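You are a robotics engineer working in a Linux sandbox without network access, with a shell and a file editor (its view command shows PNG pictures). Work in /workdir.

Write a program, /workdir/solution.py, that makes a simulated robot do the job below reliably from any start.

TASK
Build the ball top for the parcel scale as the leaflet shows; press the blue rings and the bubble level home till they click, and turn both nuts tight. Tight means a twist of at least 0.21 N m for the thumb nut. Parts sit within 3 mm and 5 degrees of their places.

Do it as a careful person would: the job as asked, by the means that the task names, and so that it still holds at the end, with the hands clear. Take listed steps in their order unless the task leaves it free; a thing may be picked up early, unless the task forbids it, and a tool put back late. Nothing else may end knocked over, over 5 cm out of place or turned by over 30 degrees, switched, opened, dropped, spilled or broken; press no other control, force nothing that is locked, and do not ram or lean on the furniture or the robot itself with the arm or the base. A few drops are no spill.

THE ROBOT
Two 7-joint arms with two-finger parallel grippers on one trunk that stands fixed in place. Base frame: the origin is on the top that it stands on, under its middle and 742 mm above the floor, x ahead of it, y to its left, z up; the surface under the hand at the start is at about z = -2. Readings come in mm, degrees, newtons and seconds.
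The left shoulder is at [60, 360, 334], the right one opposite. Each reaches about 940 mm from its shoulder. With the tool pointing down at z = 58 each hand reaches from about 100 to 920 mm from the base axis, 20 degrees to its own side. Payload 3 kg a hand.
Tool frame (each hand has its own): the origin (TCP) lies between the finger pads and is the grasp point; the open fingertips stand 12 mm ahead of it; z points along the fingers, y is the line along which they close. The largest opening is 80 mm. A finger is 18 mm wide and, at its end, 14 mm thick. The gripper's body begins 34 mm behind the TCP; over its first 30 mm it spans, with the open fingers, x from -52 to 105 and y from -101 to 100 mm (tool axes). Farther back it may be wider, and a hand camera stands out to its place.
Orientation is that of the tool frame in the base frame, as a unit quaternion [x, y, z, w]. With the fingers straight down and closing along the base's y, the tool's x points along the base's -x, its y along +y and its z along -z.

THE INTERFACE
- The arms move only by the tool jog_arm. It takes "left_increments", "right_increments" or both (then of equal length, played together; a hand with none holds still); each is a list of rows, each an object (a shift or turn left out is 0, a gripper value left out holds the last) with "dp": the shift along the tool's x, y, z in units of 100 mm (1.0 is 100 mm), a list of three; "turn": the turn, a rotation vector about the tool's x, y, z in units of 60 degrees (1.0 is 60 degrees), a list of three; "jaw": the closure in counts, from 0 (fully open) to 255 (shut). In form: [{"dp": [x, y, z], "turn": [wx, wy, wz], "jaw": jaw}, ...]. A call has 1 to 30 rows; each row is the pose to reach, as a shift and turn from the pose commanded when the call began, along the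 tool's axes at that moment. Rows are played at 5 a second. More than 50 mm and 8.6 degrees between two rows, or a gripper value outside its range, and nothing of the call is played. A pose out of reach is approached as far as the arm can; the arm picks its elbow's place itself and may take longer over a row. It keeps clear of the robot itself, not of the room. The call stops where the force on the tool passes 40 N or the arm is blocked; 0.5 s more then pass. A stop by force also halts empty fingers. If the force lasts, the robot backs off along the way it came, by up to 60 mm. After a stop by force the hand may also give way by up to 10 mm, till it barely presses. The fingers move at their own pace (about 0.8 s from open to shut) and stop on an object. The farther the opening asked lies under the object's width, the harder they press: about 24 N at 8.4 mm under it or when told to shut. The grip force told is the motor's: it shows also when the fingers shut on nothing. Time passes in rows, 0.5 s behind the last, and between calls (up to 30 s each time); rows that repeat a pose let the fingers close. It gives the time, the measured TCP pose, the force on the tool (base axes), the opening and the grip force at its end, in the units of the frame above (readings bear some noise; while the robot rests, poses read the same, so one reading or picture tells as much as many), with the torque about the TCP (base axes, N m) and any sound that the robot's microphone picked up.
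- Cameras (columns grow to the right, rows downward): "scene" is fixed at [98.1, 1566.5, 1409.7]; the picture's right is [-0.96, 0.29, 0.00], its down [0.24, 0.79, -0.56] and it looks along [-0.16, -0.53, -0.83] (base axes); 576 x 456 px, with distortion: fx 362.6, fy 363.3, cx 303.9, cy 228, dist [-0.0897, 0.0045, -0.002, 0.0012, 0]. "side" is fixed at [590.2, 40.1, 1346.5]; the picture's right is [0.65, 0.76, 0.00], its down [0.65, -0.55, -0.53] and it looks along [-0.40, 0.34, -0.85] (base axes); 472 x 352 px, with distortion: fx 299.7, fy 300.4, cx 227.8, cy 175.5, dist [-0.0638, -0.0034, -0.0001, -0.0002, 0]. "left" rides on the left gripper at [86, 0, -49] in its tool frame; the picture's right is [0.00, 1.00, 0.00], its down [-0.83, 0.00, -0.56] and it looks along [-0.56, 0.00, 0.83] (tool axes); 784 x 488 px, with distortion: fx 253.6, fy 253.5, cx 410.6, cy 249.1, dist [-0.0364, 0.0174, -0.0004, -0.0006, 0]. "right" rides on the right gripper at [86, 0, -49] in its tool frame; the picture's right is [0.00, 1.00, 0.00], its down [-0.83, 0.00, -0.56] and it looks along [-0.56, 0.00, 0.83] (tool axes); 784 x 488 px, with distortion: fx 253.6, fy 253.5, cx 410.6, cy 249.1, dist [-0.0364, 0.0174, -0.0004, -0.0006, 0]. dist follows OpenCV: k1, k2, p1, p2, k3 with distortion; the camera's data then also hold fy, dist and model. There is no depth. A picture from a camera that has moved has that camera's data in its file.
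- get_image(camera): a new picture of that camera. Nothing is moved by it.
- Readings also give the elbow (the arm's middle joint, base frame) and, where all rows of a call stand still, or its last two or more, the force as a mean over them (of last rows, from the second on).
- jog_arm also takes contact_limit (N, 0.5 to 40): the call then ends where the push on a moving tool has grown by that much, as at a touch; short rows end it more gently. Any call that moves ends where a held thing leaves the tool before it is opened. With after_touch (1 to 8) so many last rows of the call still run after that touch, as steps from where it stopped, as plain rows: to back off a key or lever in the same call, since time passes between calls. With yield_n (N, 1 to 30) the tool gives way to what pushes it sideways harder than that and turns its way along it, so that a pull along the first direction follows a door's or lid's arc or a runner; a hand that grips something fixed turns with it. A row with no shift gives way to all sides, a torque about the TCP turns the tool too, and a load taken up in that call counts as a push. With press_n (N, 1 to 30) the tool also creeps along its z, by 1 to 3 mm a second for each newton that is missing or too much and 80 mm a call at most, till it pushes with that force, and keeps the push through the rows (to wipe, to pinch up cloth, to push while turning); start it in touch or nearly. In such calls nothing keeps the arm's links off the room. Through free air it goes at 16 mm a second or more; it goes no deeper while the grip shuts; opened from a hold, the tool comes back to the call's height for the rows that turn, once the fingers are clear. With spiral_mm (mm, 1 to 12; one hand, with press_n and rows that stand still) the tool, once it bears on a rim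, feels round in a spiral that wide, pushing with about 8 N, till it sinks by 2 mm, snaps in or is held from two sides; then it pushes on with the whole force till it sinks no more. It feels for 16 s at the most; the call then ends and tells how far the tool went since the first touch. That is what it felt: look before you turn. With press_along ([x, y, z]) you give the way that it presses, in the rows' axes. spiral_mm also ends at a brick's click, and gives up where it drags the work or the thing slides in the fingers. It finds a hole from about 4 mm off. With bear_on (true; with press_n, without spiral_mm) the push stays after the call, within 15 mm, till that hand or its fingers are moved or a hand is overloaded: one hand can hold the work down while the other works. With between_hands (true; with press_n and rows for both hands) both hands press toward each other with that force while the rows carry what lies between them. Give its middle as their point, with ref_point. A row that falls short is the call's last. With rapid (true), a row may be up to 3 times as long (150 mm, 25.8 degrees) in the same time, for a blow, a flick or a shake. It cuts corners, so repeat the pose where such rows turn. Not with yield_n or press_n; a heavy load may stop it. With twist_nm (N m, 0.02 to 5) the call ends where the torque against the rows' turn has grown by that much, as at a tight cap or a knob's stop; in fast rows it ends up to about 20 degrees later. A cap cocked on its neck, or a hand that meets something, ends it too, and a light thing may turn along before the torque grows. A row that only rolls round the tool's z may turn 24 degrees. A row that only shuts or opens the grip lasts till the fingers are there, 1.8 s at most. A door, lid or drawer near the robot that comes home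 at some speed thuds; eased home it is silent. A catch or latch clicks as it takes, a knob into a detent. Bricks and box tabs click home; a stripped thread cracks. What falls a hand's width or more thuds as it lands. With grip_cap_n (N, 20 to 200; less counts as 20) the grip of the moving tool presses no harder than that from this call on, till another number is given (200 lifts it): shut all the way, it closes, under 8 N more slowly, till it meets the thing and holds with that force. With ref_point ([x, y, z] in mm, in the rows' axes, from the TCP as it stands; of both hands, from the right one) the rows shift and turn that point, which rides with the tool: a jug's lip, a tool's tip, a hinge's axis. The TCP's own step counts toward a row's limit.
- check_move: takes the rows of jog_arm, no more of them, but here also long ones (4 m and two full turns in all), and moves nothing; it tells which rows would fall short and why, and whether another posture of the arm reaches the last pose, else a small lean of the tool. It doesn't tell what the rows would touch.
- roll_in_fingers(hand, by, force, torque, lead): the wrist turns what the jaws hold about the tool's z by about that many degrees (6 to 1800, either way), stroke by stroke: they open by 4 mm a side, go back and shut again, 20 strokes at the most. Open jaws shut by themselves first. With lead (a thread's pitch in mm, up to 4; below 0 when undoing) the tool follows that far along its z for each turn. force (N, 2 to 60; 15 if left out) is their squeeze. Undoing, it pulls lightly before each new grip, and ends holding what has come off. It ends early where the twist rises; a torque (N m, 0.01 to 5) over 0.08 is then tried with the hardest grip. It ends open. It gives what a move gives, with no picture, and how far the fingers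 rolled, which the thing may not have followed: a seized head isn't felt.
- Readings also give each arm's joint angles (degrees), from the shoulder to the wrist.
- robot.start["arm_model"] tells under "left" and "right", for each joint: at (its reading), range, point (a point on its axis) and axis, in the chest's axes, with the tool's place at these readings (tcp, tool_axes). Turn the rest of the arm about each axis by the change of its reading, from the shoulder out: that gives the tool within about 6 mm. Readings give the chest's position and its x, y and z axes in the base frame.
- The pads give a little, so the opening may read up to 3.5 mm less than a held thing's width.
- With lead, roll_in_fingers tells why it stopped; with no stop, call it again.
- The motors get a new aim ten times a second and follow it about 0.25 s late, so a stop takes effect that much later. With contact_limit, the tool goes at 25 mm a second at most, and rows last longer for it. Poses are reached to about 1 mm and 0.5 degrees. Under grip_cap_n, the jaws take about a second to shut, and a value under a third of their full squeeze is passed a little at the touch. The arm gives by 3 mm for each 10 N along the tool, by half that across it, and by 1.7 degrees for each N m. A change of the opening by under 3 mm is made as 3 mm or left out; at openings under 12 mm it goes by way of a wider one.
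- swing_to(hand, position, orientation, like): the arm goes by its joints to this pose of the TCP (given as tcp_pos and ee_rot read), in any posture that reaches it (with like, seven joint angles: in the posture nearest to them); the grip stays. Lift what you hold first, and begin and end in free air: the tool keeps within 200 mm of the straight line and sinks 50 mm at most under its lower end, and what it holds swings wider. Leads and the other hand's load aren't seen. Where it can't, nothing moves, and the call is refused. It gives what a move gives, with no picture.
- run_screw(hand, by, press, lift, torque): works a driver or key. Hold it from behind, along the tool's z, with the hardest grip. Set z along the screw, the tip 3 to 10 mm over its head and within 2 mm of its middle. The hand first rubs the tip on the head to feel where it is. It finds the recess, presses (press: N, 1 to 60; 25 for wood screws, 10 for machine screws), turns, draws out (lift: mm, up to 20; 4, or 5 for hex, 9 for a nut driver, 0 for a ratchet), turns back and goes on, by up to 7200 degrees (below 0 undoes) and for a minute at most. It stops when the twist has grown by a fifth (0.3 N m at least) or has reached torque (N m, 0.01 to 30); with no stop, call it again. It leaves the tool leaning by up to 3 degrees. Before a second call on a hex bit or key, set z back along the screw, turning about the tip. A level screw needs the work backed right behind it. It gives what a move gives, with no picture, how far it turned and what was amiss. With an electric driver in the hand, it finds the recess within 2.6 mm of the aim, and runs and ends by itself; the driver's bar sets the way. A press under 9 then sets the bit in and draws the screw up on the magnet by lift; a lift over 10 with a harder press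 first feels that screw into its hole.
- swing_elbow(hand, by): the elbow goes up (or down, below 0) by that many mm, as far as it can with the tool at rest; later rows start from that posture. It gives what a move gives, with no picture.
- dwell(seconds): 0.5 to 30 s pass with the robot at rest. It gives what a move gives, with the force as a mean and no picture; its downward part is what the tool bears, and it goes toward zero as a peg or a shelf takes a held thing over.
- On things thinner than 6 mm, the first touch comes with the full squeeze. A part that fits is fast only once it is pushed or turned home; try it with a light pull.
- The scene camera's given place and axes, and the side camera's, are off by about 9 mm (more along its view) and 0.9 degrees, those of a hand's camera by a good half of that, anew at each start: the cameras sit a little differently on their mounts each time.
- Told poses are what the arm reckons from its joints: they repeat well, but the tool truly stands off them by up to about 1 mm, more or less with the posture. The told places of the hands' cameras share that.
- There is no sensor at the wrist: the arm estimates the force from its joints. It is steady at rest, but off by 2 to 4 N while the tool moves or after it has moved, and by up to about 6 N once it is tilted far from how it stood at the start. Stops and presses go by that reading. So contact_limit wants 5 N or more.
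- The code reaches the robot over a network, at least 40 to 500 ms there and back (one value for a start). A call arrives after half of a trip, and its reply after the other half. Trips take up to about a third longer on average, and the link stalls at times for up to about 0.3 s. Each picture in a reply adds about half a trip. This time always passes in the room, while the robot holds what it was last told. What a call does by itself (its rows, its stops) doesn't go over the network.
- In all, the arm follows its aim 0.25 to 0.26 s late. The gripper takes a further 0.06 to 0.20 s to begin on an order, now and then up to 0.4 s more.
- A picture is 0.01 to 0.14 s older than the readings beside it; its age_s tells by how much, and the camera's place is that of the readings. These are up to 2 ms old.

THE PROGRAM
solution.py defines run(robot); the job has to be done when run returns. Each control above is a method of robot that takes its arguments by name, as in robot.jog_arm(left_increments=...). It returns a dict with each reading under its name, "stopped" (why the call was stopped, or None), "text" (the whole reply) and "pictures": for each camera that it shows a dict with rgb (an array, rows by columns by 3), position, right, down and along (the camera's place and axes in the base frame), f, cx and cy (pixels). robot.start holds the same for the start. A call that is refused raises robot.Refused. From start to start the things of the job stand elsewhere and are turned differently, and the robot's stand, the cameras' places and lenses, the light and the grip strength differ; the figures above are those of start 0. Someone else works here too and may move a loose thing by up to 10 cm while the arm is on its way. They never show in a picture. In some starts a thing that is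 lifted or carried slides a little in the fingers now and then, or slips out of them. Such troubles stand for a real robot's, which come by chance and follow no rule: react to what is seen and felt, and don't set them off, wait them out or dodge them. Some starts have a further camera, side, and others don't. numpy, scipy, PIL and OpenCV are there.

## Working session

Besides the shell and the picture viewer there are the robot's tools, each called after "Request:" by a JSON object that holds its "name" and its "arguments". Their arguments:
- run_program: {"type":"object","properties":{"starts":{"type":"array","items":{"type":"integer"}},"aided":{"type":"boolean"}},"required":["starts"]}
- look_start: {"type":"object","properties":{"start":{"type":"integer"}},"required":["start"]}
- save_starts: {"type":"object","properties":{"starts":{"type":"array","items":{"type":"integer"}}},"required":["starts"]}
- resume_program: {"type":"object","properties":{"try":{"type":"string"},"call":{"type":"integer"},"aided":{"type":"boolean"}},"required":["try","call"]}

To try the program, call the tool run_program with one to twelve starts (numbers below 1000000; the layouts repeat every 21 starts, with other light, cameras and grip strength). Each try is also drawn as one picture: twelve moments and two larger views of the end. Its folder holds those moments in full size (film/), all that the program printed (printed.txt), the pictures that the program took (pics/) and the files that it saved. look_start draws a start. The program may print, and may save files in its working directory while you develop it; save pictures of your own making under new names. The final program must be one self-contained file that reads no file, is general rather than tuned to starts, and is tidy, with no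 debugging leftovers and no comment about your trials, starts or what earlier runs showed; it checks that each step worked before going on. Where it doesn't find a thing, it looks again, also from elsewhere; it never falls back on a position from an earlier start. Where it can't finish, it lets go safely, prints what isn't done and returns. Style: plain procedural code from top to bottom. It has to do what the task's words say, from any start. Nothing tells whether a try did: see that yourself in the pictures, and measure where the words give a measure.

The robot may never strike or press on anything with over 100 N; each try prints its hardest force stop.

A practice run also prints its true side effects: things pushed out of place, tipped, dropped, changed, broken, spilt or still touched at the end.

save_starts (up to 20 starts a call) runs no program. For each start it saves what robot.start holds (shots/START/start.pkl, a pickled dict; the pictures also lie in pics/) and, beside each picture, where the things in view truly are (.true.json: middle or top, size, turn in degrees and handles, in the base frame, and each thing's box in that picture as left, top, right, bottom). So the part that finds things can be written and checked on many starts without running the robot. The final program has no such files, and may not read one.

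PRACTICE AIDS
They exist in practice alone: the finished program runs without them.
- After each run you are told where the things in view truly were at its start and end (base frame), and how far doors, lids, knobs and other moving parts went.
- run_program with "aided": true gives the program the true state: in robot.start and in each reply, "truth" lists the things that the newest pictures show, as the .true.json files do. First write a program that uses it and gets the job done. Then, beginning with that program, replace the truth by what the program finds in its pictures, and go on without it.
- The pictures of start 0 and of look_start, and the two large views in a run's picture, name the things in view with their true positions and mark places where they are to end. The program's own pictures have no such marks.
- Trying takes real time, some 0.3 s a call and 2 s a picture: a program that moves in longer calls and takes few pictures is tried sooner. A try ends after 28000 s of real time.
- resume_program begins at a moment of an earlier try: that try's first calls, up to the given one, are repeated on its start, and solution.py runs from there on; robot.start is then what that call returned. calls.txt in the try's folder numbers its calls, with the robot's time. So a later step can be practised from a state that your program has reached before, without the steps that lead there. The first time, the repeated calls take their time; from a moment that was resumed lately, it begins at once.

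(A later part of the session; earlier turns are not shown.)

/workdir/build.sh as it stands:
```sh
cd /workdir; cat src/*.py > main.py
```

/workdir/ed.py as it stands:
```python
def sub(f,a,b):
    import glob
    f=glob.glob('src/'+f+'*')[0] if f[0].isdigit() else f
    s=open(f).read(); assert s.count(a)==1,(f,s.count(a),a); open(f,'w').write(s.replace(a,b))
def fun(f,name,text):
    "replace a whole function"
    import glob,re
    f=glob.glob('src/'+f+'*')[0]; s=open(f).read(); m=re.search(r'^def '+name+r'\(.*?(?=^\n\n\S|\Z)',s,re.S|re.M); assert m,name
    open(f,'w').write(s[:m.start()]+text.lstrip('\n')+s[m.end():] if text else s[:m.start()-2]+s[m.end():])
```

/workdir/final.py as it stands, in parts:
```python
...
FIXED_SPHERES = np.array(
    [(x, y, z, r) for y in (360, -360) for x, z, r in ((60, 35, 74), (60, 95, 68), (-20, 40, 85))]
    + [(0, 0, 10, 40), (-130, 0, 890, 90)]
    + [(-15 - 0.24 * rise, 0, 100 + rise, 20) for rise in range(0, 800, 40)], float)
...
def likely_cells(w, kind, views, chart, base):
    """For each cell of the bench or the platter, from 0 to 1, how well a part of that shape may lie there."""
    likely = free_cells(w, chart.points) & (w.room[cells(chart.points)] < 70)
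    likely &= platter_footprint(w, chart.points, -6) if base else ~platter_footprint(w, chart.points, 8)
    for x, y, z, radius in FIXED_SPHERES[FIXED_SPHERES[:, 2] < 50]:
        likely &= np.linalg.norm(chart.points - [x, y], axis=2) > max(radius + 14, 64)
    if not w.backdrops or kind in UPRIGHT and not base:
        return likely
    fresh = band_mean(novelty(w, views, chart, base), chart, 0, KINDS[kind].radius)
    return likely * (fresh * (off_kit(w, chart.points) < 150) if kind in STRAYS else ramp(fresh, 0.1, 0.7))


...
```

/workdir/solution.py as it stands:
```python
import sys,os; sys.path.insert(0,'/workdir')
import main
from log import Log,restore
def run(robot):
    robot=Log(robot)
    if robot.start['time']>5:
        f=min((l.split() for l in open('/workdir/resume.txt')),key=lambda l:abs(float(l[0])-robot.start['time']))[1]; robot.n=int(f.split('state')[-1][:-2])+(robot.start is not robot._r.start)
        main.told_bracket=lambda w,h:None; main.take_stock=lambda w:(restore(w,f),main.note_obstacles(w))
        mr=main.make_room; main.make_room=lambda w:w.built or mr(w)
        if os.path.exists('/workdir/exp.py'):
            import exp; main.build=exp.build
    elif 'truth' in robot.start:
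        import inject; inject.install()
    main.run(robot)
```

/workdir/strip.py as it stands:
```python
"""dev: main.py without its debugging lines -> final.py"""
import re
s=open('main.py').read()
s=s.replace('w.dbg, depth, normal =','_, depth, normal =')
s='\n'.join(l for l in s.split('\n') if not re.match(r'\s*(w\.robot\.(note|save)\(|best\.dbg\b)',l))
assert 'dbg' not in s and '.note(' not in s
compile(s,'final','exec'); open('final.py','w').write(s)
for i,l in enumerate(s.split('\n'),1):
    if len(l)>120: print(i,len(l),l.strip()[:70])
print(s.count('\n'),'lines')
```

```bash
cd /workdir && sed -n 1500,1950p final.py
```

```text
        grasps = (plain + changes).reshape(-1, 5)
        costs = (np.abs(plain[..., 0]) / 12 + np.abs(changes) @ [1, 0.25, 0.5, 0.4, 0.01]).ravel()
        frames = pose_axes(part.pose) @ turn(np.outer(grasps[:, 4], UP))
        places = part.pose[:3] + (frames @ grasps[:, :3, None])[..., 0]
        axes = frames @ turn(np.outer(grasps[:, 3], [1, 0, 0])) @ tool_axes(0, pitch)
        overhang = ((part.pose[:3] + kind.height * UP - places) * axes[:, :, 2]).sum(1)
        costs += np.clip(overhang - FINGERTIP / 2, 0, None) ** 2
        for between in np.arange(kind.radius + 8 if part.kind in STRAYS else 2 * kind.radius + 12, opening, 15):
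            costs += 2 * intrusions(w, places, axes, hand_outline(between)[:FINGER_POINTS], 0)[0]
        best = (costs + cramp(w, places, axes, opening)).reshape(-1, count).argmin(1) + count * np.arange(len(plain))
        grasps = grasps[best]
    return grasps, places[best], axes[best], costs[best]


def plan_grasp(w, part, hand, pitch):
    """The best way for a hand to grasp a part with that pitch, or None; other openings may gain room."""
    radius, best, lowest = KINDS[part.kind].radius, None, COLLISION
    for opening, extra in ((2 * radius + 12, 0), (2 * radius + 6, 1.5), (80, 2)):
        if best and best.cost < extra + 2.5 or np.linalg.norm(part.pose[:3] - shoulder(hand)) > 1000:
            break
        grasps, places, axes, costs = roomiest_grasps(w, part, pitch, opening)
        totals = costs + extra + cramp(w, places, axes, opening)
        costs, lowest = np.where(totals < lowest, costs + extra, np.inf), np.minimum(lowest, totals)
        plan = best_pose(w, hand, places, axes, costs, opening, LIFT, roundabout=True)
        if plan and (not best or plan.cost < best.cost):
            best, centred = plan, grasps[plan.index, :3] * [1, 0, 1]
            best.hold = make_hold(part.kind, hand, np.zeros(5), (centred, tool_axes(0, pitch)))
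    return best


def choose_grasp(w, part, spot):
    """The best grasp of either hand; it is direct if the part can go to its spot without being put down first."""
    note_obstacles(w, but=[part])
    best = None
    for hand in (w.main, OTHER[w.main]):
        for pitch in KINDS[part.kind].pitches:
            extra = abs(pitch) / 3 + 4 * (hand != w.main) + 26 * (part.kind in LYING and not pitch)
            plan = None if best and best.cost < extra + 0.5 else plan_grasp(w, part, hand, pitch)
            if plan:
                setting = spot and abs(pitch) <= KINDS[part.kind].lean and plan_setting(w, plan.hold, spot)
                plan.part, plan.direct = part, bool(setting)
                plan.cost += extra + (max(setting.cost - 3, 0) if plan.direct else 10)
                best = plan if not best or plan.cost < best.cost else best
    note_obstacles(w)
    return best


def use_hand(w, hand):
    """Gets the other arm out of the way, and measures this hand's camera mount on the platter if that's still due."""
    park(w, OTHER[hand])
    if not w.mount[hand][3:].any():
        set_opening(w, hand, 80)
        bearing = heading(w.platter[:3] - shoulder(hand))
        views = [look_at(w, hand, w.platter, height, bearing + yaw, 22)
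                 for height, yaw in ((330, 0), (240, -30), (240, 30))]
        views = list(filter(None, views))
        if views:
            measure_mount(views)
            fit_platter(w, views, w.platter, (0.5, 0.5, 0.5, 0.1, 0.001), calibrate=True)


def approach(w, plan):
    """Brings the open hand to the top of a plan's retreat; tells whether it got there."""
    use_hand(w, plan.hand)
    set_opening(w, plan.hand, plan.opening)
    return swing(w, plan.hand, plan.joints)


def spot_again(w, part, view):
    """The pose of a part in a close picture, or None if it isn't about where it was.

    A grazing view can't tell how far off the part is, so that is left as it was. A second visit is less strict.
    """
    pose = part.pose
    if part.kind in STRAYS:
        return pose
    if KINDS[part.kind].length:
        pose, fit = likeliest_shift(part.kind, [view], pose, shift_grid(5, 5, 0), 3)
        pose, share = fit_part(part.kind, [view], pose, (3, 3, 1, 2, 0.01), (5, 3, 2))
        return pose if (fit > 0.12 if part.kind in LYING else share > 0.6) else None
    if part.kind in FLAT_RINGS and "ring" in w.dropped:
        part.kind = max(FLAT_RINGS, key=lambda kind: likeliest_shift(kind, [view], pose, shift_grid(7, 7, 0), 3)[1])
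    score = part_score(part.kind, [view], make_chart(pose, 35, 1.25), pose[2])[22:35, 22:35].max()
    pose, fit = likeliest_shift(part.kind, [view], pose, shift_grid(7, 7, 0), 0.5 if part.kind == "ball" else 3)
    if part.kind != "ball":
        pose = fit_part(part.kind, [view], pose, (2, 2, 0.5, 0.01, 0.01), (2, 2))[0]
    sight = unit(pose[:3] - camera_pose(view)[0])
    grazing = sight[2] > -0.62
    if grazing:
        pose[:2] -= unit(sight[:2]) * (unit(sight[:2]) @ (pose - part.pose)[:2])
    least = (0.42 if part.kind == "ball" or grazing else 0.64) / (1 + 0.6 * misses(w, part))
    return pose if fit + score / 2 > least else None


def feel_down(w, hand, depth, speed=12.0, force=6):
    """Lowers the hand slowly; tells whether it went all the way without meeting that force."""
    return shift_by(w, hand, -depth * UP, speed=speed, contact_limit=force)


def grip(w, hand):
    play(w, hand, [{"jaw": 255}] * 2)
    return w.reading[hand + "_opening"]


def holding(w, hold):
    least, most = (8, 50) if hold.kind in STRAYS else (hold.width - 9, hold.width + 4)
    return least < w.reading[hold.hand + "_opening"] < most and "left the tool" not in w.reading["text"]


def let_go(w, hand, opening):
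    play(w, hand, [{"jaw": jaw_counts(opening)}] * 3)
    w.load[hand] = np.zeros((0, 3))


def withdraw(w, plan):
    """Takes the hand out along its planned retreat."""
    corner = np.append(w.aim[plan.hand][0][:2], max(plan.place[2] + plan.lift, w.aim[plan.hand][0][2]))
    for place in (corner, plan.place + plan.out)[:1 + plan.out[:2].any()]:
        move(w, plan.hand, place, speed=80 if plan.lift <= LIFT else 40)
        if "left the tool" in w.reading["text"]:
            move(w, plan.hand, place, speed=40)


def reach_in(w, grasp, place, axes):
    """Lowers the open hand round a part, by feel where it is among things; tells whether it got there."""
    hand, outline = grasp.hand, place + hand_outline(grasp.opening) @ axes.T
    if grasp.lift < LIFT:
        free = grasp.lift - 8
        move(w, hand, place + grasp.lift * UP, axes, speed=25, contact_limit=10)
    else:
        free = (np.maximum(w.hand_maps[2][cells(outline)], 27) + w.bench - outline[:, 2]).max()
        free = min(free + 5, LIFT - 10)
        move(w, hand, place + (free + 8) * UP, axes, speed=80)
    if not w.reading["stopped"] and steer(w, hand, place + free * UP, axes, speed=30):
        feel_down(w, hand, pose_of(w, hand)[0][2] - place[2], speed=16)
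    if pose_of(w, hand)[0][2] < place[2] - 0.7:
        shift_by(w, hand, 1.2 * UP)
    return np.linalg.norm(pose_of(w, hand)[0] - place) < 4.5


def enter_gap(w, grasp):
    """Takes the hand down between tall things by feel, clear of the wall if it touches that; tells whether it did."""
    hand, top = grasp.hand, grasp.place + grasp.lift * UP
    if not steer(w, hand, top, grasp.axes, speed=8, contact_limit=10):
        shift_by(w, hand, np.append(-1.5 * w.wall[0], 0))
    return np.linalg.norm(pose_of(w, hand)[0] - top) < 7 and feel_down(w, hand, grasp.lift - LIFT, speed=16, force=12)


def pick_up(w, part, grasp):
    """Looks at the part from close above, grasps it and lifts it; gives how it is held, or None."""
    hand, hold, place = grasp.hand, grasp.hold, grasp.place
    near = grasp.lift <= LIFT or enter_gap(w, grasp)
    pose = spot_again(w, part, take_picture(w, hand)) if near else None
    if pose is not None:
        swivel = turn([0, 0, pose[3] - part.pose[3]])
        place, axes, part.pose = pose[:3] + swivel @ (place - part.pose[:3]), swivel @ grasp.axes, pose
        backward = np.linspace(place, grasp.place, 6)
        depths = guard_depth(backward, axes, hand_outline(grasp.opening))
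        near = reach_in(w, grasp, backward[depths.clip(-1).argmin()], axes)
    if pose is None or not near:
        w.dead_ends[hand].append(grasp.joints)
        withdraw(w, grasp)
        return None
    width, hold.kind = grip(w, hand), part.kind
    if part.kind in STRAYS:
        hold.width = width
    if part.kind in STANDING_CUPS:
        if width > KINDS["cup"].width + 4:
            let_go(w, hand, grasp.opening)
            shift_by(w, hand, 2.5 * UP)
            width = grip(w, hand)
        hold.kind = min(STANDING_CUPS, key=lambda kind: abs(KINDS[kind].width - width))
    hold.offset += (place - pose_of(w, hand)[0]) @ axes * [1, 0, 1]
    if holding(w, hold):
        w.parts = [other for other in w.parts if other is not part]
        note_load(w, hold)
        note_obstacles(w)
    else:
        let_go(w, hand, grasp.opening)
    withdraw(w, grasp)
    return hold if len(w.load[hand]) and holding(w, hold) else None


def plain_hold(kind, hand, pitch=0, slide=0):
    return make_hold(kind, hand, np.zeros(5), (np.array([slide, 0, KINDS[kind].grip]), tool_axes(0, pitch)))


def plain_setting(w, kind, spot):
    """How either hand can best set a part of that kind on its spot, or None."""
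    for pitch in (pitch for pitch in KINDS[kind].pitches if abs(pitch) <= KINDS[kind].lean):
        plans = list(filter(None, (plan_setting(w, plain_hold(kind, hand, pitch), spot) for hand in SIDE)))
        if plans:
            return min(plans, key=lambda plan: plan.cost + 3 * (plan.hand != w.main))
    return None


def put_down(w, hold, taker):
    """Sets a held part on a free patch of the bench within easy reach of the taker; tells whether it did."""
    hand, spots = hold.hand, make_chart(w.platter, 400, 25).points.reshape(-1, 2)
    spots = spots[(off_kit(w, spots) < 0) & ~w.reserved[cells(spots)]]
    place, axes = tool_for(hold, np.zeros(3), 0)
    spots = np.c_[spots, np.full(len(spots), w.bench + max(1, 6 + tip_depth(axes) - place[2]))]
    tools = [tool_for(hold, spots, yaw) for yaw in range(0, 360, 30)]
    places, axes = np.vstack([tool[0] for tool in tools]), np.repeat([tool[1] for tool in tools], len(spots), 0)
    costs = 4.0 * (len(MARGINS) - hand_room(w, places + 2 * UP, axes, w.load[hand], below=0)) ** 2
    if hold.kind in LYING:
        costs += cramp(w, places, axes @ hold.axes @ tool_axes(0, 46), hold.width + 9).clip(max=12)
    costs += w.random.random(len(places)) + np.linalg.norm(places - w.aim[hand][0], axis=1) / 150
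    costs += sum(((np.linalg.norm(places - shoulder(each), axis=1) - 540) / 130) ** 2 for each in (hand, taker))
    plan = best_pose(w, hand, places, axes, np.where(costs < 30, costs, np.inf), hold.width + 9, LIFT)
    if not plan or not swing(w, hand, plan.joints):
        return False
    move(w, hand, plan.place + 15 * UP, plan.axes, speed=80)
    feel_down(w, hand, plan.place[2] + 14 - tip_depth(plan.axes) - w.bench)
    if not holding(w, hold):
        return False
    x, y, _, yaw, _ = held_pose(hold, pose_of(w, hand))
    w.parts.append(SimpleNamespace(kind=hold.kind, pose=np.array([x, y, w.bench, yaw, 0]), score=2))
    w.misses = [place for place in w.misses if np.linalg.norm(place[:2] - [x, y]) > 30]
    let_go(w, hand, hold.width + 9)
    withdraw(w, plan)
    note_obstacles(w)
    return True


def reckon_upright(w, hold):
    """Reckons a part that lay on its side as upright in the hand, so that the hand pitches over to put it down."""
    pose, pitch = LYING[hold.kind][0], np.degrees(np.arcsin(hold.axes[0, 2]))
    axes = tool_axes(0, np.clip(pitch - np.sign(pitch) * pose[4], -30, 46)).T
    hold.offset = hold.offset + hold.axes @ (pose[:3] - pose[0] * pose_axes(pose)[:, 2]) + pose[0] * axes[:, 2]
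    hold.kind, hold.axes = hold.kind.split()[-1], axes
    note_load(w, hold)


def plan_hand_over(w, hold, kind):
    """Plans for one hand to hold its part out sideways and for the other to come at the part's top; or None."""
    giver, taker, sideways = hold.hand, OTHER[hold.hand], turn([-90 * SIDE[hold.hand], 0, 0]) @ TOOL_DOWN
    along, across, top = (sideways @ hold.axes).T
    middle = sideways @ hold.offset + KINDS[hold.kind].height / 2 * top
    taken = plain_hold(kind, taker, slide=(along @ middle - 115) * (kind == "bar"))
    ways = [(-along, np.sign(across[2]) * across)] if kind == "bar" else [(across, -top), (-across, -top)]
    axes = np.array([np.c_[x, np.cross(z, x), z] @ taken.axes.T for x, z in ways])
    grasps = middle - axes @ (taken.offset + KINDS[kind].height / 2 * taken.axes[:, 2])
    places = np.array(list(product((260, 320, 380, 440), (-100, 0, 100), (200, 290, 380, 470))), float)
    sideways = np.repeat([sideways], len(places), 0)
    room = hand_room(w, places, sideways, np.vstack([w.load[giver], shift_grid(120, 80, 280, step=40)]))
    for place in places[np.argsort(np.abs(places - [440, 0, 0]) @ [3, 1, 1] / 100 - 5 * room)[:20]]:
        offer = best_pose(w, giver, place[None], sideways[:1], np.zeros(1), 80, 10)
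        if offer:
            then = SimpleNamespace(**{**vars(w), "reading": {**w.reading, giver + "_joint angles": offer.joints}})
            plan = best_pose(then, taker, place + grasps - 100 * axes[:, :, 2], axes, np.zeros(len(axes)), 60, 10)
            if plan:
                plan.offer, plan.hold, plan.apart = offer.joints, taken, grasps[plan.index]
                return plan
    return None


def hand_over(w, hold, kind):
    """Passes a fallen bar or an upturned part to the other hand, which takes it by its top; gives how it is held."""
    plan = plan_hand_over(w, hold, kind)
    if not plan or not swing(w, hold.hand, plan.offer):
        return hold
    taker, place = plan.hand, pose_of(w, hold.hand)[0] + plan.apart
    set_opening(w, taker, 60)
    if swing(w, taker, plan.joints):
        move(w, taker, place, speed=20, contact_limit=10)
        if np.linalg.norm(pose_of(w, taker)[0] - place) < 3 and grip(w, taker) and holding(w, plan.hold):
            hold = plan.hold
            note_load(w, hold)
        let_go(w, OTHER[hold.hand], 60)
        shift_by(w, OTHER[hold.hand], -100 * w.aim[OTHER[hold.hand]][1][:, 2], speed=80)
    park(w, OTHER[hold.hand])
    return hold


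# ---------------------------------------------------------------- setting in

def see_held(w, hold, view):
    """Measures anew how the part lies in the fingers, where it may have slid, and masks it in the picture.

    A ball's outline is too faint to tell its distance, so it is only looked for across the line of sight.
    """
    expected, bar = held_pose(hold, view.tool), hold.kind == "bar"
    shifts = shift_grid(5, 0.5, 8) @ turn([0, 0, expected[3]]).T
    if hold.kind == "ball":
        shifts = shift_grid(0, 0, 5)[:, 2:] * unit(np.cross(view.tool[0] - camera_pose(view)[0], view.tool[1][:, 1]))
    pose, fit = likeliest_shift(hold.kind, [view], expected, shifts, 0.5 if hold.kind == "ball" else 3)
    if fit > 0.2:
        if hold.kind != "ball":
            pose = fit_part(hold.kind, [view], pose, (2, 1, 2, 0.01 + 0.3 * bar, 0.01 + bar), (3 + 3 * bar, 2))[0]
        vars(hold).update(vars(make_hold(hold.kind, hold.hand, pose, view.tool)))
        note_load(w, hold)
    ahead = w.load[hold.hand][w.load[hold.hand][:, 0] < CAMERA_IN_TOOL[0] + 30]
    corners = project(view, view.tool[0] + ahead @ view.tool[1].T).clip(-2000, 3000)
    cv2.fillConvexPoly(view.clear, cv2.convexHull(np.rint(corners).astype(np.int32)), 0)


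def track_platter(w, views):
    """Measures the platter's pose anew, also if someone has moved it; gives how far it has moved, or None."""
    pose, share = fit_platter(w, views, w.platter, (3, 3, 1, 2, 0.001))
    if share < (0.4 if np.abs(pose[:4] - w.platter[:4]).max() < 2 else 0.55):
        pose = spot_platter(w, views[0], 0.6, 3)
        if pose is None:
            return None
    moved = np.abs(pose[:4] - w.platter[:4]).max()
    w.platter, w.bench = pose, pose[2] - PLATTER_TOP
    if moved > 3:
        note_obstacles(w)
    return moved


def bring_over(w, hold, spot):
    """Carries a part to just above its spot and lines it up by eye; tells whether that worked."""
    hand, entry = hold.hand, KINDS[hold.kind].entry
    for _ in range(3):
        plan = plan_setting(w, hold, spot)
        if not plan or not swing(w, hand, plan.joints):
            return False
        for go, height in ((move, 18), (steer, 10), (steer, 4)):
            if height > 4:
                view = take_picture(w, hand)
                see_held(w, hold, view)
                moved = track_platter(w, [view])
                if moved is None:
                    return False
                if moved > 8:
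                    break
            place, axes = tool_for(hold, on_platter(w, spot, entry + height), w.platter[3] + plan.yaw)
            if not go(w, hand, place, axes, speed=3 * height + 10) or not holding(w, hold):
                return False
        else:
            return True
    return False


def push_till_click(w, hand, lowest):
    """Pushes down from a touch, harder step by step, till it clicks or the hand has slid down to the lowest height."""
    for _ in range(10):
        if w.clicked or pose_of(w, hand)[0][2] < lowest or not shift_by(w, hand, -1.9 * UP, speed=5):
            break


def lower(w, hold, lowest):
    """Lowers a held part, on past passing touches, till its base is that low or it rests; gives how low it got."""
    for _ in range(4):
        before = base_height(w, hold)
        if before < lowest + 1 or feel_down(w, hold.hand, before - lowest) or base_height(w, hold) > before - 1.5:
            break
    return base_height(w, hold)


def insert(w, hold):
    """Lowers a lined-up part into its place, feeling for the way in where it catches; tells whether it went in."""
    lowest = release_height(hold)
    inside = lowest + (8 if hold.kind in ("cup", "nut") else 4)
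    for reach in (3, 4, 3, None):
        if lower(w, hold, lowest) < inside or w.clicked:
            return holding(w, hold)
        if not reach or hold.kind == "ball" or not holding(w, hold):
            break
        play(w, hold.hand, [{}] * 8, press_n=4, spiral_mm=reach, press_along=(-hold.axes[:, 2]).tolist())
        if base_height(w, hold) < inside + 1.4 * (hold.kind == "nut"):
            return holding(w, hold)
    return False


def press_home(w, hand, kind, spot):
    """Presses on a ring or the level with the fingertips, unless it sits too high; tells whether it clicked."""
    axes = tool_axes(heading(-w.aim[hand][1][:, 0]))
    top = on_platter(w, spot, KINDS[kind].seat + KINDS[kind].height + FINGERTIP)
    move(w, hand, top + 16 * UP, axes, speed=60)
    set_opening(w, hand, 25 if kind == "ring" else 0)
    steer(w, hand, top + 8 * UP, axes, speed=30)
    feel_down(w, hand, 12, speed=5)
    if pose_of(w, hand)[0][2] < top[2] + 4.5:
        push_till_click(w, hand, top[2] - 3)
    move(w, hand, top + HOVER * UP, axes, speed=100)
    return w.clicked


def roll_room(w, hand):
    """How far the tool can roll about its axis from here, backward and forward."""
    (place, axes), room = w.aim[hand], []
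    for way in (-1, 1):
        joints, angle = joints_of(w, hand), 0
        while angle < 360:
            rolled = axes @ turn([0, 0, way * (angle + 10)])
            joints, reached = solve_joints(hand, joints, place, rolled, 4)
            spare = np.minimum(joints - JOINT_RANGE[0], JOINT_RANGE[1] - joints)[0]
            if (not reached or (spare < [3, 3, 3, 2, 3, 3, 20]).any()
                    or arm_gap(w, hand, joints, joints_of(w, OTHER[hand]), JOG_MARGIN) < 7
                    or hand_room(w, place[None], rolled[None], hand_outline(NUT_OPENING)[FINGER_POINTS:]) < 2):
                break
            angle += 10
        room.append(angle)
    return room


def roll(w, hand, angle, step=22.0, sink=0.0, **options):
    """Rolls the tool about its axis, clockwise from above, by a step a row."""
    count = min(int(abs(angle) / step) + 1, 30)
    return play(w, hand, [{"dp": [0, 0, sink * k / count / 100], "turn": [0, 0, angle * k / count / 60]}
                          for k in range(1, count + 1)], **options)


def start_thread(w, hold, angle):
    """Turns a nut about its own axis, however it lies in the fingers, with a light push."""
    turns = np.linspace(0, -angle * hold.axes[:, 2], int(angle / 8) + 2)[1:]
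    shifts = [hold.offset - turn(vector) @ hold.offset - hold.axes[:, 2] for vector in turns]
    play(w, hold.hand, [{"dp": (shift / 100).tolist(), "turn": (vector / 60).tolist()}
                        for shift, vector in zip(shifts, turns)], twist_nm=0.4)


def stroke(w, hand, angle, step, limit):
    """Turns the gripped nut and lets go; tells whether it resisted with the limit or let the fingers slip."""
    roll(w, hand, angle, step, twist_nm=limit)
    resisted, loaded = "torque grew" in w.reading["text"], w.reading[hand + "_moment"][2]
    set_opening(w, hand, NUT_OPENING)
    return resisted or abs(loaded - w.reading[hand + "_moment"][2]) > 1.2 * TIGHT


def tighten(w, hold):
    """Runs a nut down its stud stroke by stroke till it is tight; tells whether it is."""
    hand, nut = hold.hand, KINDS["nut"]
    home = np.append(held_pose(hold, pose_of(w, hand))[:2], w.bench + nut.seat + nut.grip)
    turned = min(roll_room(w, hand)[1], 160)
    start_thread(w, hold, turned)
    set_opening(w, hand, NUT_OPENING)
    while turned < 11 * 360:
        move(w, hand, home + max(5 - turned / 360, -0.5) * UP, tool_axes(heading(-w.aim[hand][1][:, 0])))
        roll(w, hand, -(roll_room(w, hand)[0] // 30 * 30 or 20))
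        angle = max(roll_room(w, hand)[1], 20)
        if grip(w, hand) < nut.width - 4:
            break
        if stroke(w, hand, angle, 22, 1.4 * TIGHT) and turned > 3.5 * 360:
            roll(w, hand, -min(roll_room(w, hand)[0], 60))
            grip(w, hand)
            if stroke(w, hand, 30, 3, 1.7 * TIGHT):
                return True
        turned += angle
    return False


def bulge(view, pose):
    """By how much the middle of a ball's place outshines what is round it; the flat floor of an empty cup doesn't."""
    chart = make_chart(pose, 10, 0.5)
    grey, distance = flatten(view, chart, pose[2] + GLINT_HEIGHT)[0].mean(2), np.hypot(*(chart.points - pose[:2]).T)
    return grey[distance < 6].max() / (np.percentile(grey[(distance > 7.5) & (distance < 9)], 90) + 1) - 1


def in_place(w, kind, spot, views):
```

```bash
cd /workdir && sed -n 1950,2370p final.py
```

```text
def in_place(w, kind, spot, views):
    """Whether the pictures show a part of that kind on its spot."""
    pose = seat_pose(w, kind, spot)
    if not views:
        return False
    if kind == "ball":
        score = np.median([bulge(view, pose) for view in views])
    elif kind == "bar":
        score = likeliest_shift(kind, views, pose, shift_grid(2, 2, 0), 3)[1]
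    else:
        score = max(part_score(kind, views, make_chart(pose, 30, 1.25), pose[2] + rise)[20:29, 20:29].max()
                    for rise in ((0, 4, 8) if kind == "nut" else (0,)))
    return score > 0.42


def make_fast(w, kind, spot):
    """Presses home or tightens a part that already lies on its spot; tells whether it is fast."""
    if kind != "nut" and (kind not in CLICKING or w.clicked):
        return True
    plan = plain_setting(w, kind, spot)
    if not plan or not approach(w, plan):
        return False
    track_platter(w, [take_picture(w, plan.hand)])
    if kind in CLICKING:
        return press_home(w, plan.hand, kind, spot)
    move(w, plan.hand, plan.place + 7 * UP, speed=16, contact_limit=8)
    grip(w, plan.hand)
    tight = holding(w, plan.hold) and tighten(w, plan.hold)
    let_go(w, plan.hand, NUT_OPENING)
    withdraw(w, plan)
    return tight


def set_in(w, hold, spot):
    """Puts a held part in its place, makes it fast and lets go; tells whether that felt and looks right."""
    hand, kind, w.clicked = hold.hand, KINDS[hold.kind], False
    if not bring_over(w, hold, spot):
        return False
    done = insert(w, hold)
    if done:
        if hold.kind in CLICKING:
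            push_till_click(w, hand, pose_of(w, hand)[0][2] - base_height(w, hold) + kind.seat - 0.7)
        if hold.kind == "nut":
            done = tighten(w, hold)
        let_go(w, hand, kind.width + 9)
    shift_by(w, hand, (kind.entry + HOVER - base_height(w, hold)) * UP, speed=100 if done else 50)
    if not done:
        return False
    view = take_picture(w, hand)
    track_platter(w, [view])
    return make_fast(w, hold.kind, spot) if hold.kind in CLICKING else in_place(w, hold.kind, spot, [view])


# ---------------------------------------------------------------- shifting things into reach

def awkwardness(w, shifts):
    """For each shift of the platter, by how much its spots lie out of easy reach and its studs too near the robot."""
    spots = np.array([on_platter(w, spot)[:2] for spot in STUDS + [BAR_SPOT] + CUP_HOLES])[:, None] + shifts
    radii = np.array([np.linalg.norm(spots - shoulder(hand)[:2], axis=2) for hand in SIDE])
    crowding = np.maximum(250 - radii.min(0), 185 - np.linalg.norm(spots, axis=2))[:3]
    return np.maximum(335 - radii, radii - 770).min(0).clip(0).sum(0) + 2 * crowding.clip(0).sum(0)


def swept(w, points, shift, margin):
    """Which of the points on the bench the platter passes over in a straight shift."""
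    return np.any([platter_footprint(w, points - step, margin) for step in np.linspace(0, shift, 25)[1:]], 0)


def in_the_way(w, shift):
    return [part for part in w.parts
            if swept(w, (part.pose[:3] + part_outline(part.kind) @ pose_axes(part.pose).T)[:, :2], shift, 6).any()]


def plan_shift(w):
    """The shift of the platter that is most worth its trouble; it may be none at all."""
    shifts = make_chart(np.zeros(2), 320, 10).points.reshape(-1, 2)
    costs = awkwardness(w, shifts) + np.linalg.norm(shifts, axis=1) / 10
    barred = map_points()[(w.room > 0) | (np.abs(off_kit(w, map_points()) - 30) < CELL)]
    barred = barred[platter_footprint(w, barred, 340) & ~platter_footprint(w, barred, 10)]
    least, best = awkwardness(w, np.zeros((1, 2)))[0] - 60, np.zeros(2)
    for k in np.argsort(costs):
        if costs[k] < least and not swept(w, barred, shifts[k], 8).any():
            cost = costs[k] + sum(25 if part.kind in ("ball", "bar") else 12 for part in in_the_way(w, shifts[k]))
            if cost < least:
                least, best = cost, shifts[k]
    return best


def slide_plans(w, shift):
    """The ways in which a hand, with its fingers in two of the holes, can take the platter through a shift."""
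    for hand, pair, way, pitch in product(SIDE, HANDLES, (1, -1), (0, 12, -12, 24, -24)):
        first, second = (on_platter(w, spot, PLATTER_TOP + 20) for spot in pair[::way])
        axes = tool_axes(heading(second - first) + 90, pitch)[None]
        place = (first + second) / 2 - axes[:, :, 2] * [4, 4, 0]
        cost = abs(pitch) / 6 + sum(cramp(w, place + share * shift, axes, WEB_OPENING) for share in (0.5, 1))
        plan = best_pose(w, hand, place, axes, cost, WEB_OPENING, HOVER)
        if plan:
            joints = plan.joints[None]
            for _ in range(4):
                joints, cost = rate_postures(w, hand, joints, np.linspace(0, shift / 4, 5)[1:], 1)
                plan.cost += cost[0] / 2
            if plan.cost < COLLISION:
                yield plan


def slide_platter(w, shift):
    """Puts the fingers into two holes of the platter and slides it over the bench."""
    plan = min(slide_plans(w, shift), key=lambda option: option.cost, default=None)
    if not plan or not approach(w, plan):
        return
    hand, before = plan.hand, w.platter[:3]
    moved = track_platter(w, [take_picture(w, hand)])
    if moved is None or moved > 4:
        return
    steer(w, hand, plan.place + w.platter[:3] - before, plan.axes, speed=60)
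    if feel_down(w, hand, 20, speed=6, force=10) and grip(w, hand) > 55:
        start = pose_of(w, hand)[0]
        shift_by(w, hand, shift, speed=25)
        w.platter[:2] += (pose_of(w, hand)[0] - start)[:2]
    let_go(w, hand, plan.opening)
    shift_by(w, hand, LIFT * UP, speed=60)
    track_platter(w, [take_picture(w, hand)])
    note_obstacles(w)


def remoteness(places):
    """By how much each place lies too near a shoulder, or too far from both, for an easy grasp."""
    radii = np.hypot(places[..., 0] - BASE[0], np.abs(places[..., 1]) - BASE[1])
    return np.maximum(2 * (160 - radii), radii - 810).clip(0)


def plan_raking(w, hold, part):
    """How the held bar can best push a part toward easy reach, with its free end or a flank beside that; or None."""
    strokes, kind = [], KINDS[part.kind]
    waist = part.pose[:3] + (kind.height / 2 - 4) * UP
    for way, side, run_up, length in product(range(0, 360, 5), (0, 1, -1), (12, 70), (40, 80, 120, 160)):
        ahead, along = (turn([0, 0, way + angle])[:, 0] for angle in (0, 90 * side))
        base = waist - (kind.radius + 10 + run_up) * ahead - (BAR_HALF - 10 - 15 * abs(side)) * along
        strokes.append((*tool_for(hold, base, heading(along)), (run_up + length) * ahead, length * ahead))
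    places, axes, shifts, pushes = map(np.array, zip(*strokes))
    ends, outline = part.pose[:3] + pushes, hold.offset + part_outline("bar") @ hold.axes.T
    gains = remoteness(part.pose) - remoteness(ends)
    costs = np.where((gains > 10) & (guard_depth(places, axes, outline) < -10), (gains.max() - gains) / 5, np.inf)
    costs += 20 * (w.hand_maps[-1][cells(ends)] > 3) + np.linalg.norm(shifts, axis=1) / 200
    for share in np.linspace(0, 1, 7):
        costs += cramp(w, places + share * shifts, axes, hold.width) / 4
        costs += COLLISION * intrusions(w, places + share * shifts + 3 * UP, axes, outline, 0)[0]
    plan = best_pose(w, hold.hand, places, axes, costs, hold.width, LIFT, roundabout=True, strokes=shifts)
    if plan:
        plan.shift, plan.end = shifts[plan.index], ends[plan.index]
    return plan


def rake(w, hold, part):
    """Pushes a part over the bench with the held bar."""
    note_obstacles(w, but=[part])
    plan = plan_raking(w, hold, part)
    note_obstacles(w)
    if plan and swing(w, hold.hand, plan.joints):
        corners = plan.place + plan.lift * UP, plan.place, plan.place + plan.shift
        if all(steer(w, hold.hand, corner, plan.axes, speed=16, contact_limit=10) for corner in corners):
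            part.pose[:3] = plan.end
            move(w, hold.hand, plan.place, speed=40)
        withdraw(w, plan)
        note_obstacles(w)


# ---------------------------------------------------------------- the job

def new_world(robot):
    w = SimpleNamespace(robot=robot, reading=robot.start, bench=-4.0, random=np.random.default_rng(0),
                        mount={hand: np.zeros(6) for hand in SIDE}, load={hand: np.zeros((0, 3)) for hand in SIDE},
                        clicked=False, built=[], parts=[], misses=[], dropped=set(), backdrops={}, wall=None,
                        rest_inward=0, tall=np.zeros(MAP_SHAPE, np.float32), reserved=np.zeros(MAP_SHAPE, bool))
    w.aim = {hand: pose_of(w, hand) for hand in SIDE}
    w.dead_ends = {hand: [] for hand in SIDE}
    w.bracket = {hand: told_bracket(w, hand) for hand in SIDE}
    return w


def take_stock(w):
    """Surveys the bench, and takes the platter and the parts out of the room's map, since they will move."""
    views = survey(w)
    list_parts(w, views, w.platter, 540)
    for base in (0, PLATTER_TOP):
        note_backdrop(w, views, base)
    points = map_points()
    w.kit = np.array([w.platter[:2]] + [part.pose[:2] for part in w.parts])
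    covered = np.any([platter_footprint(w, points, 10)] + [footprint(p.kind, p.pose, points, 8) for p in w.parts], 0)
    w.room[((w.room < 3.5) | covered) & (w.tall == 0) & (w.room < WALL_HEIGHT)] = 0
    for hand in SIDE:
        w.room[(np.abs(points - shoulder(hand)[:2]).max(2) < BASE_MAT) & (w.room < 20)] = 0
    count, labels = cv2.connectedComponents(np.uint8(w.room > 0))
    sizes = np.bincount(labels[grow(np.uint8(covered), 24) == 0], minlength=count)
    w.room[(sizes[labels] < 4) & (w.room < 45)] = 0
    note_obstacles(w)


def look_about(w, middle, reach=260.0):
    """Finds the platter and the loose parts round a place anew; gives the pictures."""
    hand, bearing = w.main, heading(middle[:3] - shoulder(w.main))
    use_hand(w, hand)
    set_opening(w, hand, 80)
    views = [look_at(w, hand, middle, 290, bearing + yaw, slant)
             for yaw, slant in ((0, 4), (-70, 22), (-25, 26), (25, 26), (70, 22))]
    views = list(filter(None, views))
    if views:
        track_platter(w, views)
        list_parts(w, views, middle, reach)
        note_obstacles(w)
    return views


def make_stray(w, part):
    """From now on reckons a round part to lie any way up."""
    kind = part.kind.split()[-1]
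    if part.kind in LYING:
        middle = placed(line(0 * UP, KINDS[kind].height * UP, 1), LYING[part.kind][0])
        part.pose = np.append(placed(middle, part.pose)[0, 0, :2], part.pose[2:])
    if kind != "bar":
        part.kind = "stray " + kind
        w.dropped.add(kind)


def choose_part(w, kind, spot):
    """The grasp of the part of a kind that is easiest to get, or None; the resting arm may have to turn for it.

    A part that lies on the platter goes first, since it may be in the way.
    """
    best, parts = None, [part for part in w.parts if part.kind.endswith(kind)]
    parts.sort(key=lambda part: (part.pose[2] < w.bench + 20, -part.score))
    for part in parts:
        if part.kind in LYING and misses(w, part) > 1:
            make_stray(w, part)
    for bearing in (0, 45, None):
        w.rest_inward = bearing
        for part in parts if bearing is None or plain_setting(w, kind, spot) else ():
            grasp = None if best and best.cost < 5 else choose_grasp(w, part, spot)
            if grasp:
                grasp.cost += 12 * misses(w, part) - 22 * (part.pose[2] > w.bench + 20)
                best = grasp if not best or grasp.cost < best.cost else best
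        if best:
            break
    return best


def search_bench(w):
    """Finds the platter and all the loose parts anew."""
    use_hand(w, w.main)
    set_opening(w, w.main, 80)
    views = look_closely(w)
    if views:
        track_platter(w, views[3:] + views[:3])
        list_parts(w, views, w.platter, WHOLE_BENCH)
        note_obstacles(w)


def fetch(w, grasp, spot, remote=None):
    """Picks up a part and sets it in, or else puts it where it is easier to take; tells whether it is in.

    The bar may be fetched just to push a remote part with.
    """
    kind = grasp.part.kind.split()[-1]
    if not approach(w, grasp):
        w.misses += [grasp.part.pose[:3]] * (grasp.part.kind in STRAYS)
        return False
    hold = pick_up(w, grasp.part, grasp)
    w.misses.append(grasp.part.pose[:3])
    if hold and hold.kind == kind and grasp.direct and set_in(w, hold, spot):
        return True
    if hold and remote:
        rake(w, hold, remote)
    if hold and hold.kind in LYING and abs(hold.axes[0, 2]) > 0.1:
        reckon_upright(w, hold)
    if hold and hold.kind not in (kind, *LYING, *STRAYS):
        hold = hand_over(w, hold, kind)
    if hold and holding(w, hold):
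        setting = plain_setting(w, kind, spot)
        if any(holding(w, hold) and put_down(w, hold, setting.hand if setting else w.main) for _ in range(3)):
            if grasp.direct or hold.kind in STRAYS:
                look_about(w, w.platter if grasp.direct else w.parts[-1].pose)
            return False
        if holding(w, hold):
            raise Unfinished(f"there is no way on with the {kind}")
    if not hold or len(w.load[hold.hand]):
        w.dropped.add(kind)
        w.load = {hand: np.zeros((0, 3)) for hand in SIDE}
        look_about(w, pose_of(w, hold.hand)[0] if hold else grasp.part.pose)
    return False


def move_aside(w, part):
    """Puts a loose part on a free patch of the bench; tells whether there was a way to try that."""
    grasp = choose_grasp(w, part, None)
    if grasp:
        fetch(w, grasp, KINDS[part.kind.split()[-1]].spots[0])
    return bool(grasp)


def rake_in(w, part):
    """Takes the bar by its end and pushes a remote part toward easy reach; tells whether there was a way to try.

    A bar whose end is hard to get at is first put on a free patch.
    """
    bar = next((other for other in w.parts if other.kind == "bar" and other is not part), None)
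    if not bar or misses(w, part) > 1:
        return False
    ways = list(product(SIDE, KINDS["rake bar"].pitches))
    note_obstacles(w, but=[bar, part])
    plans = [plan_raking(w, plain_hold("bar", *way, *KINDS["rake bar"].slides), part) for way in ways]
    note_obstacles(w, but=[bar])
    handle = SimpleNamespace(kind="rake bar", pose=bar.pose)
    grasps = [plan and plan_grasp(w, handle, *way) for way, plan in zip(ways, plans)]
    note_obstacles(w)
    grasp = grasps[np.argmin([grasp.cost + plan.cost if grasp else np.inf for grasp, plan in zip(grasps, plans)])]
    if not grasp or grasp.cost > 12 or misses(w, bar):
        return any(plans) and move_aside(w, bar)
    grasp.part, grasp.direct = bar, False
    w.misses.append(part.pose[:3].copy())
    fetch(w, grasp, BAR_SPOT, part)
    look_about(w, part.pose)
    return True


def free_part(w, kind):
    """Makes a part of that kind easier to take; tells whether there was a way to try.

    It is pushed into reach, or a loose part that crowds it is moved, or else it is itself moved by any grip.
    """
    for part in [part for part in w.parts if part.kind.endswith(kind)]:
        others, remote = [other for other in w.parts if other is not part], remoteness(part.pose)
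        if remote > 20 and rake_in(w, part):
            return True
        room = KINDS[kind].radius + 30 + min(remote, 80)
        if any(move_aside(w, other) for other in others if footprint(other.kind, other.pose, part.pose[:2], room)):
            return True
        make_stray(w, part)
        if move_aside(w, part):
            return True
    return False


def doubt_parts(w, kind):
    """Counts the parts of a kind as missed, so that others are looked for; tells whether any were still trusted."""
    trusted = [part.pose[:3] for part in w.parts if part.kind.endswith(kind) and misses(w, part) < 2]
    w.misses += 2 * trusted
    return bool(trusted)


def make_room(w):
    """Slides the platter to where the hands can get at all its spots, after moving the loose parts out of its way."""
    for _ in range(9):
        shift = plan_shift(w)
        blockers = in_the_way(w, shift)
        if not shift.any():
            break
        w.reserved = swept(w, map_points(), shift, 45)
        if not blockers:
            slide_platter(w, np.append(shift, 0))
        elif not any(move_aside(w, part) for part in blockers):
            break
    w.reserved[:] = False


def build_step(w, kind, spot):
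    """Gets one part in. While one of its kind is missing, that may lie on this very spot, or anywhere on the bench."""
    w.dead_ends, w.clicked = {hand: [] for hand in SIDE}, False
    for _ in range(14):
        if missing(w, kind) and in_place(w, kind, spot, look_about(w, w.platter)):
            if make_fast(w, kind, spot):
                return
            if kind in CLICKING:
                askew = np.append(on_platter(w, spot, max(KINDS[kind].seat + 4, PLATTER_TOP)), [0, 0])
                w.dropped.add(kind)
                move_aside(w, SimpleNamespace(kind="stray " + kind, pose=askew))
        else:
            if missing(w, kind):
                w.dropped.add(kind)
                search_bench(w)
            grasp = choose_part(w, kind, spot)
            if not (grasp or any(w.dead_ends.values()) or free_part(w, kind) or doubt_parts(w, kind)):
                raise Unfinished(f"no {kind} is in sight and in reach")
            if not grasp:
                w.dead_ends = {hand: [] for hand in SIDE}
            elif fetch(w, grasp, spot):
                return
    raise Unfinished(f"the {kind} wouldn't go in")


def build(w):
    """Fits all parts in the leaflet's order."""
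    make_room(w)
    for kind in ORDER:
        for spot in KINDS[kind].spots:
            if not any(part.kind == kind and part.spot == spot for part in w.built):
                build_step(w, kind, spot)
                w.built.append(SimpleNamespace(kind=kind, spot=spot))
        w.parts = [part for part in w.parts if not part.kind.endswith(kind)]


def stand_clear(w):
    """Sets down what a hand still holds, right where it is, and takes the arms away."""
    for hand in SIDE:
        if len(w.load[hand]):
            place = w.aim[hand][0]
            feel_down(w, hand, place[2] - w.bench)
            let_go(w, hand, w.reading[hand + "_opening"] + 9)
            move(w, hand, place, speed=80)
        park(w, hand)


def run(robot):
    w = new_world(robot)
    try:
        take_stock(w)
        build(w)
        print("The ball top is built.")
    except (Unfinished, robot.Refused) as reason:
        lacking = {kind: len(KINDS[kind].spots) - sum(part.kind == kind for part in w.built) for kind in ORDER}
        print(f"Not finished: {reason}. Not fitted:", ", ".join(f"{n} x {kind}" for kind, n in lacking.items() if n))
    stand_clear(w)
```

```bash
cd /workdir && python - <<'E'
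import ast,re,collections
s=open('final.py').read(); t=ast.parse(s)
loads=collections.Counter(n.id for n in ast.walk(t) if isinstance(n,ast.Name) and isinstance(n.ctx,ast.Load))
top=[]
for n in t.body:
    if isinstance(n,(ast.FunctionDef,ast.ClassDef)): top.append(n.name)
    elif isinstance(n,ast.Assign):
        top+=[x.id for tg in n.targets for x in ast.walk(tg) if isinstance(x,ast.Name)]
print('unused top',[n for n in top if not loads[n]])
for f in ast.walk(t):
    if isinstance(f,ast.FunctionDef):
        ld={n.id for n in ast.walk(f) if isinstance(n,ast.Name) and isinstance(n.ctx,ast.Load)}
        st={n.id for n in ast.walk(f) if isinstance(n,ast.Name) and isinstance(n.ctx,ast.Store)}|{a.arg for a in f.args.args}
        u=st-ld-{'_'}
        if u: print(f.name,u)
print(re.findall(r'open\(|pickle|truth|import os|sleep|\.load\(',s))
E
cp final.py solution.py; cp final.py fallback2.py
```

```text
unused top []
likely_cells {'z'}
[]
```

```bash
cd /workdir && python - <<'E'
from ed import *
sub('60','for x, y, z, radius in FIXED_SPHERES[FIXED','for x, y, _, radius in FIXED_SPHERES[FIXED')
E
sh build.sh; python strip.py; cp final.py solution.py; cp final.py fallback2.py
```

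```text
2370 lines
```

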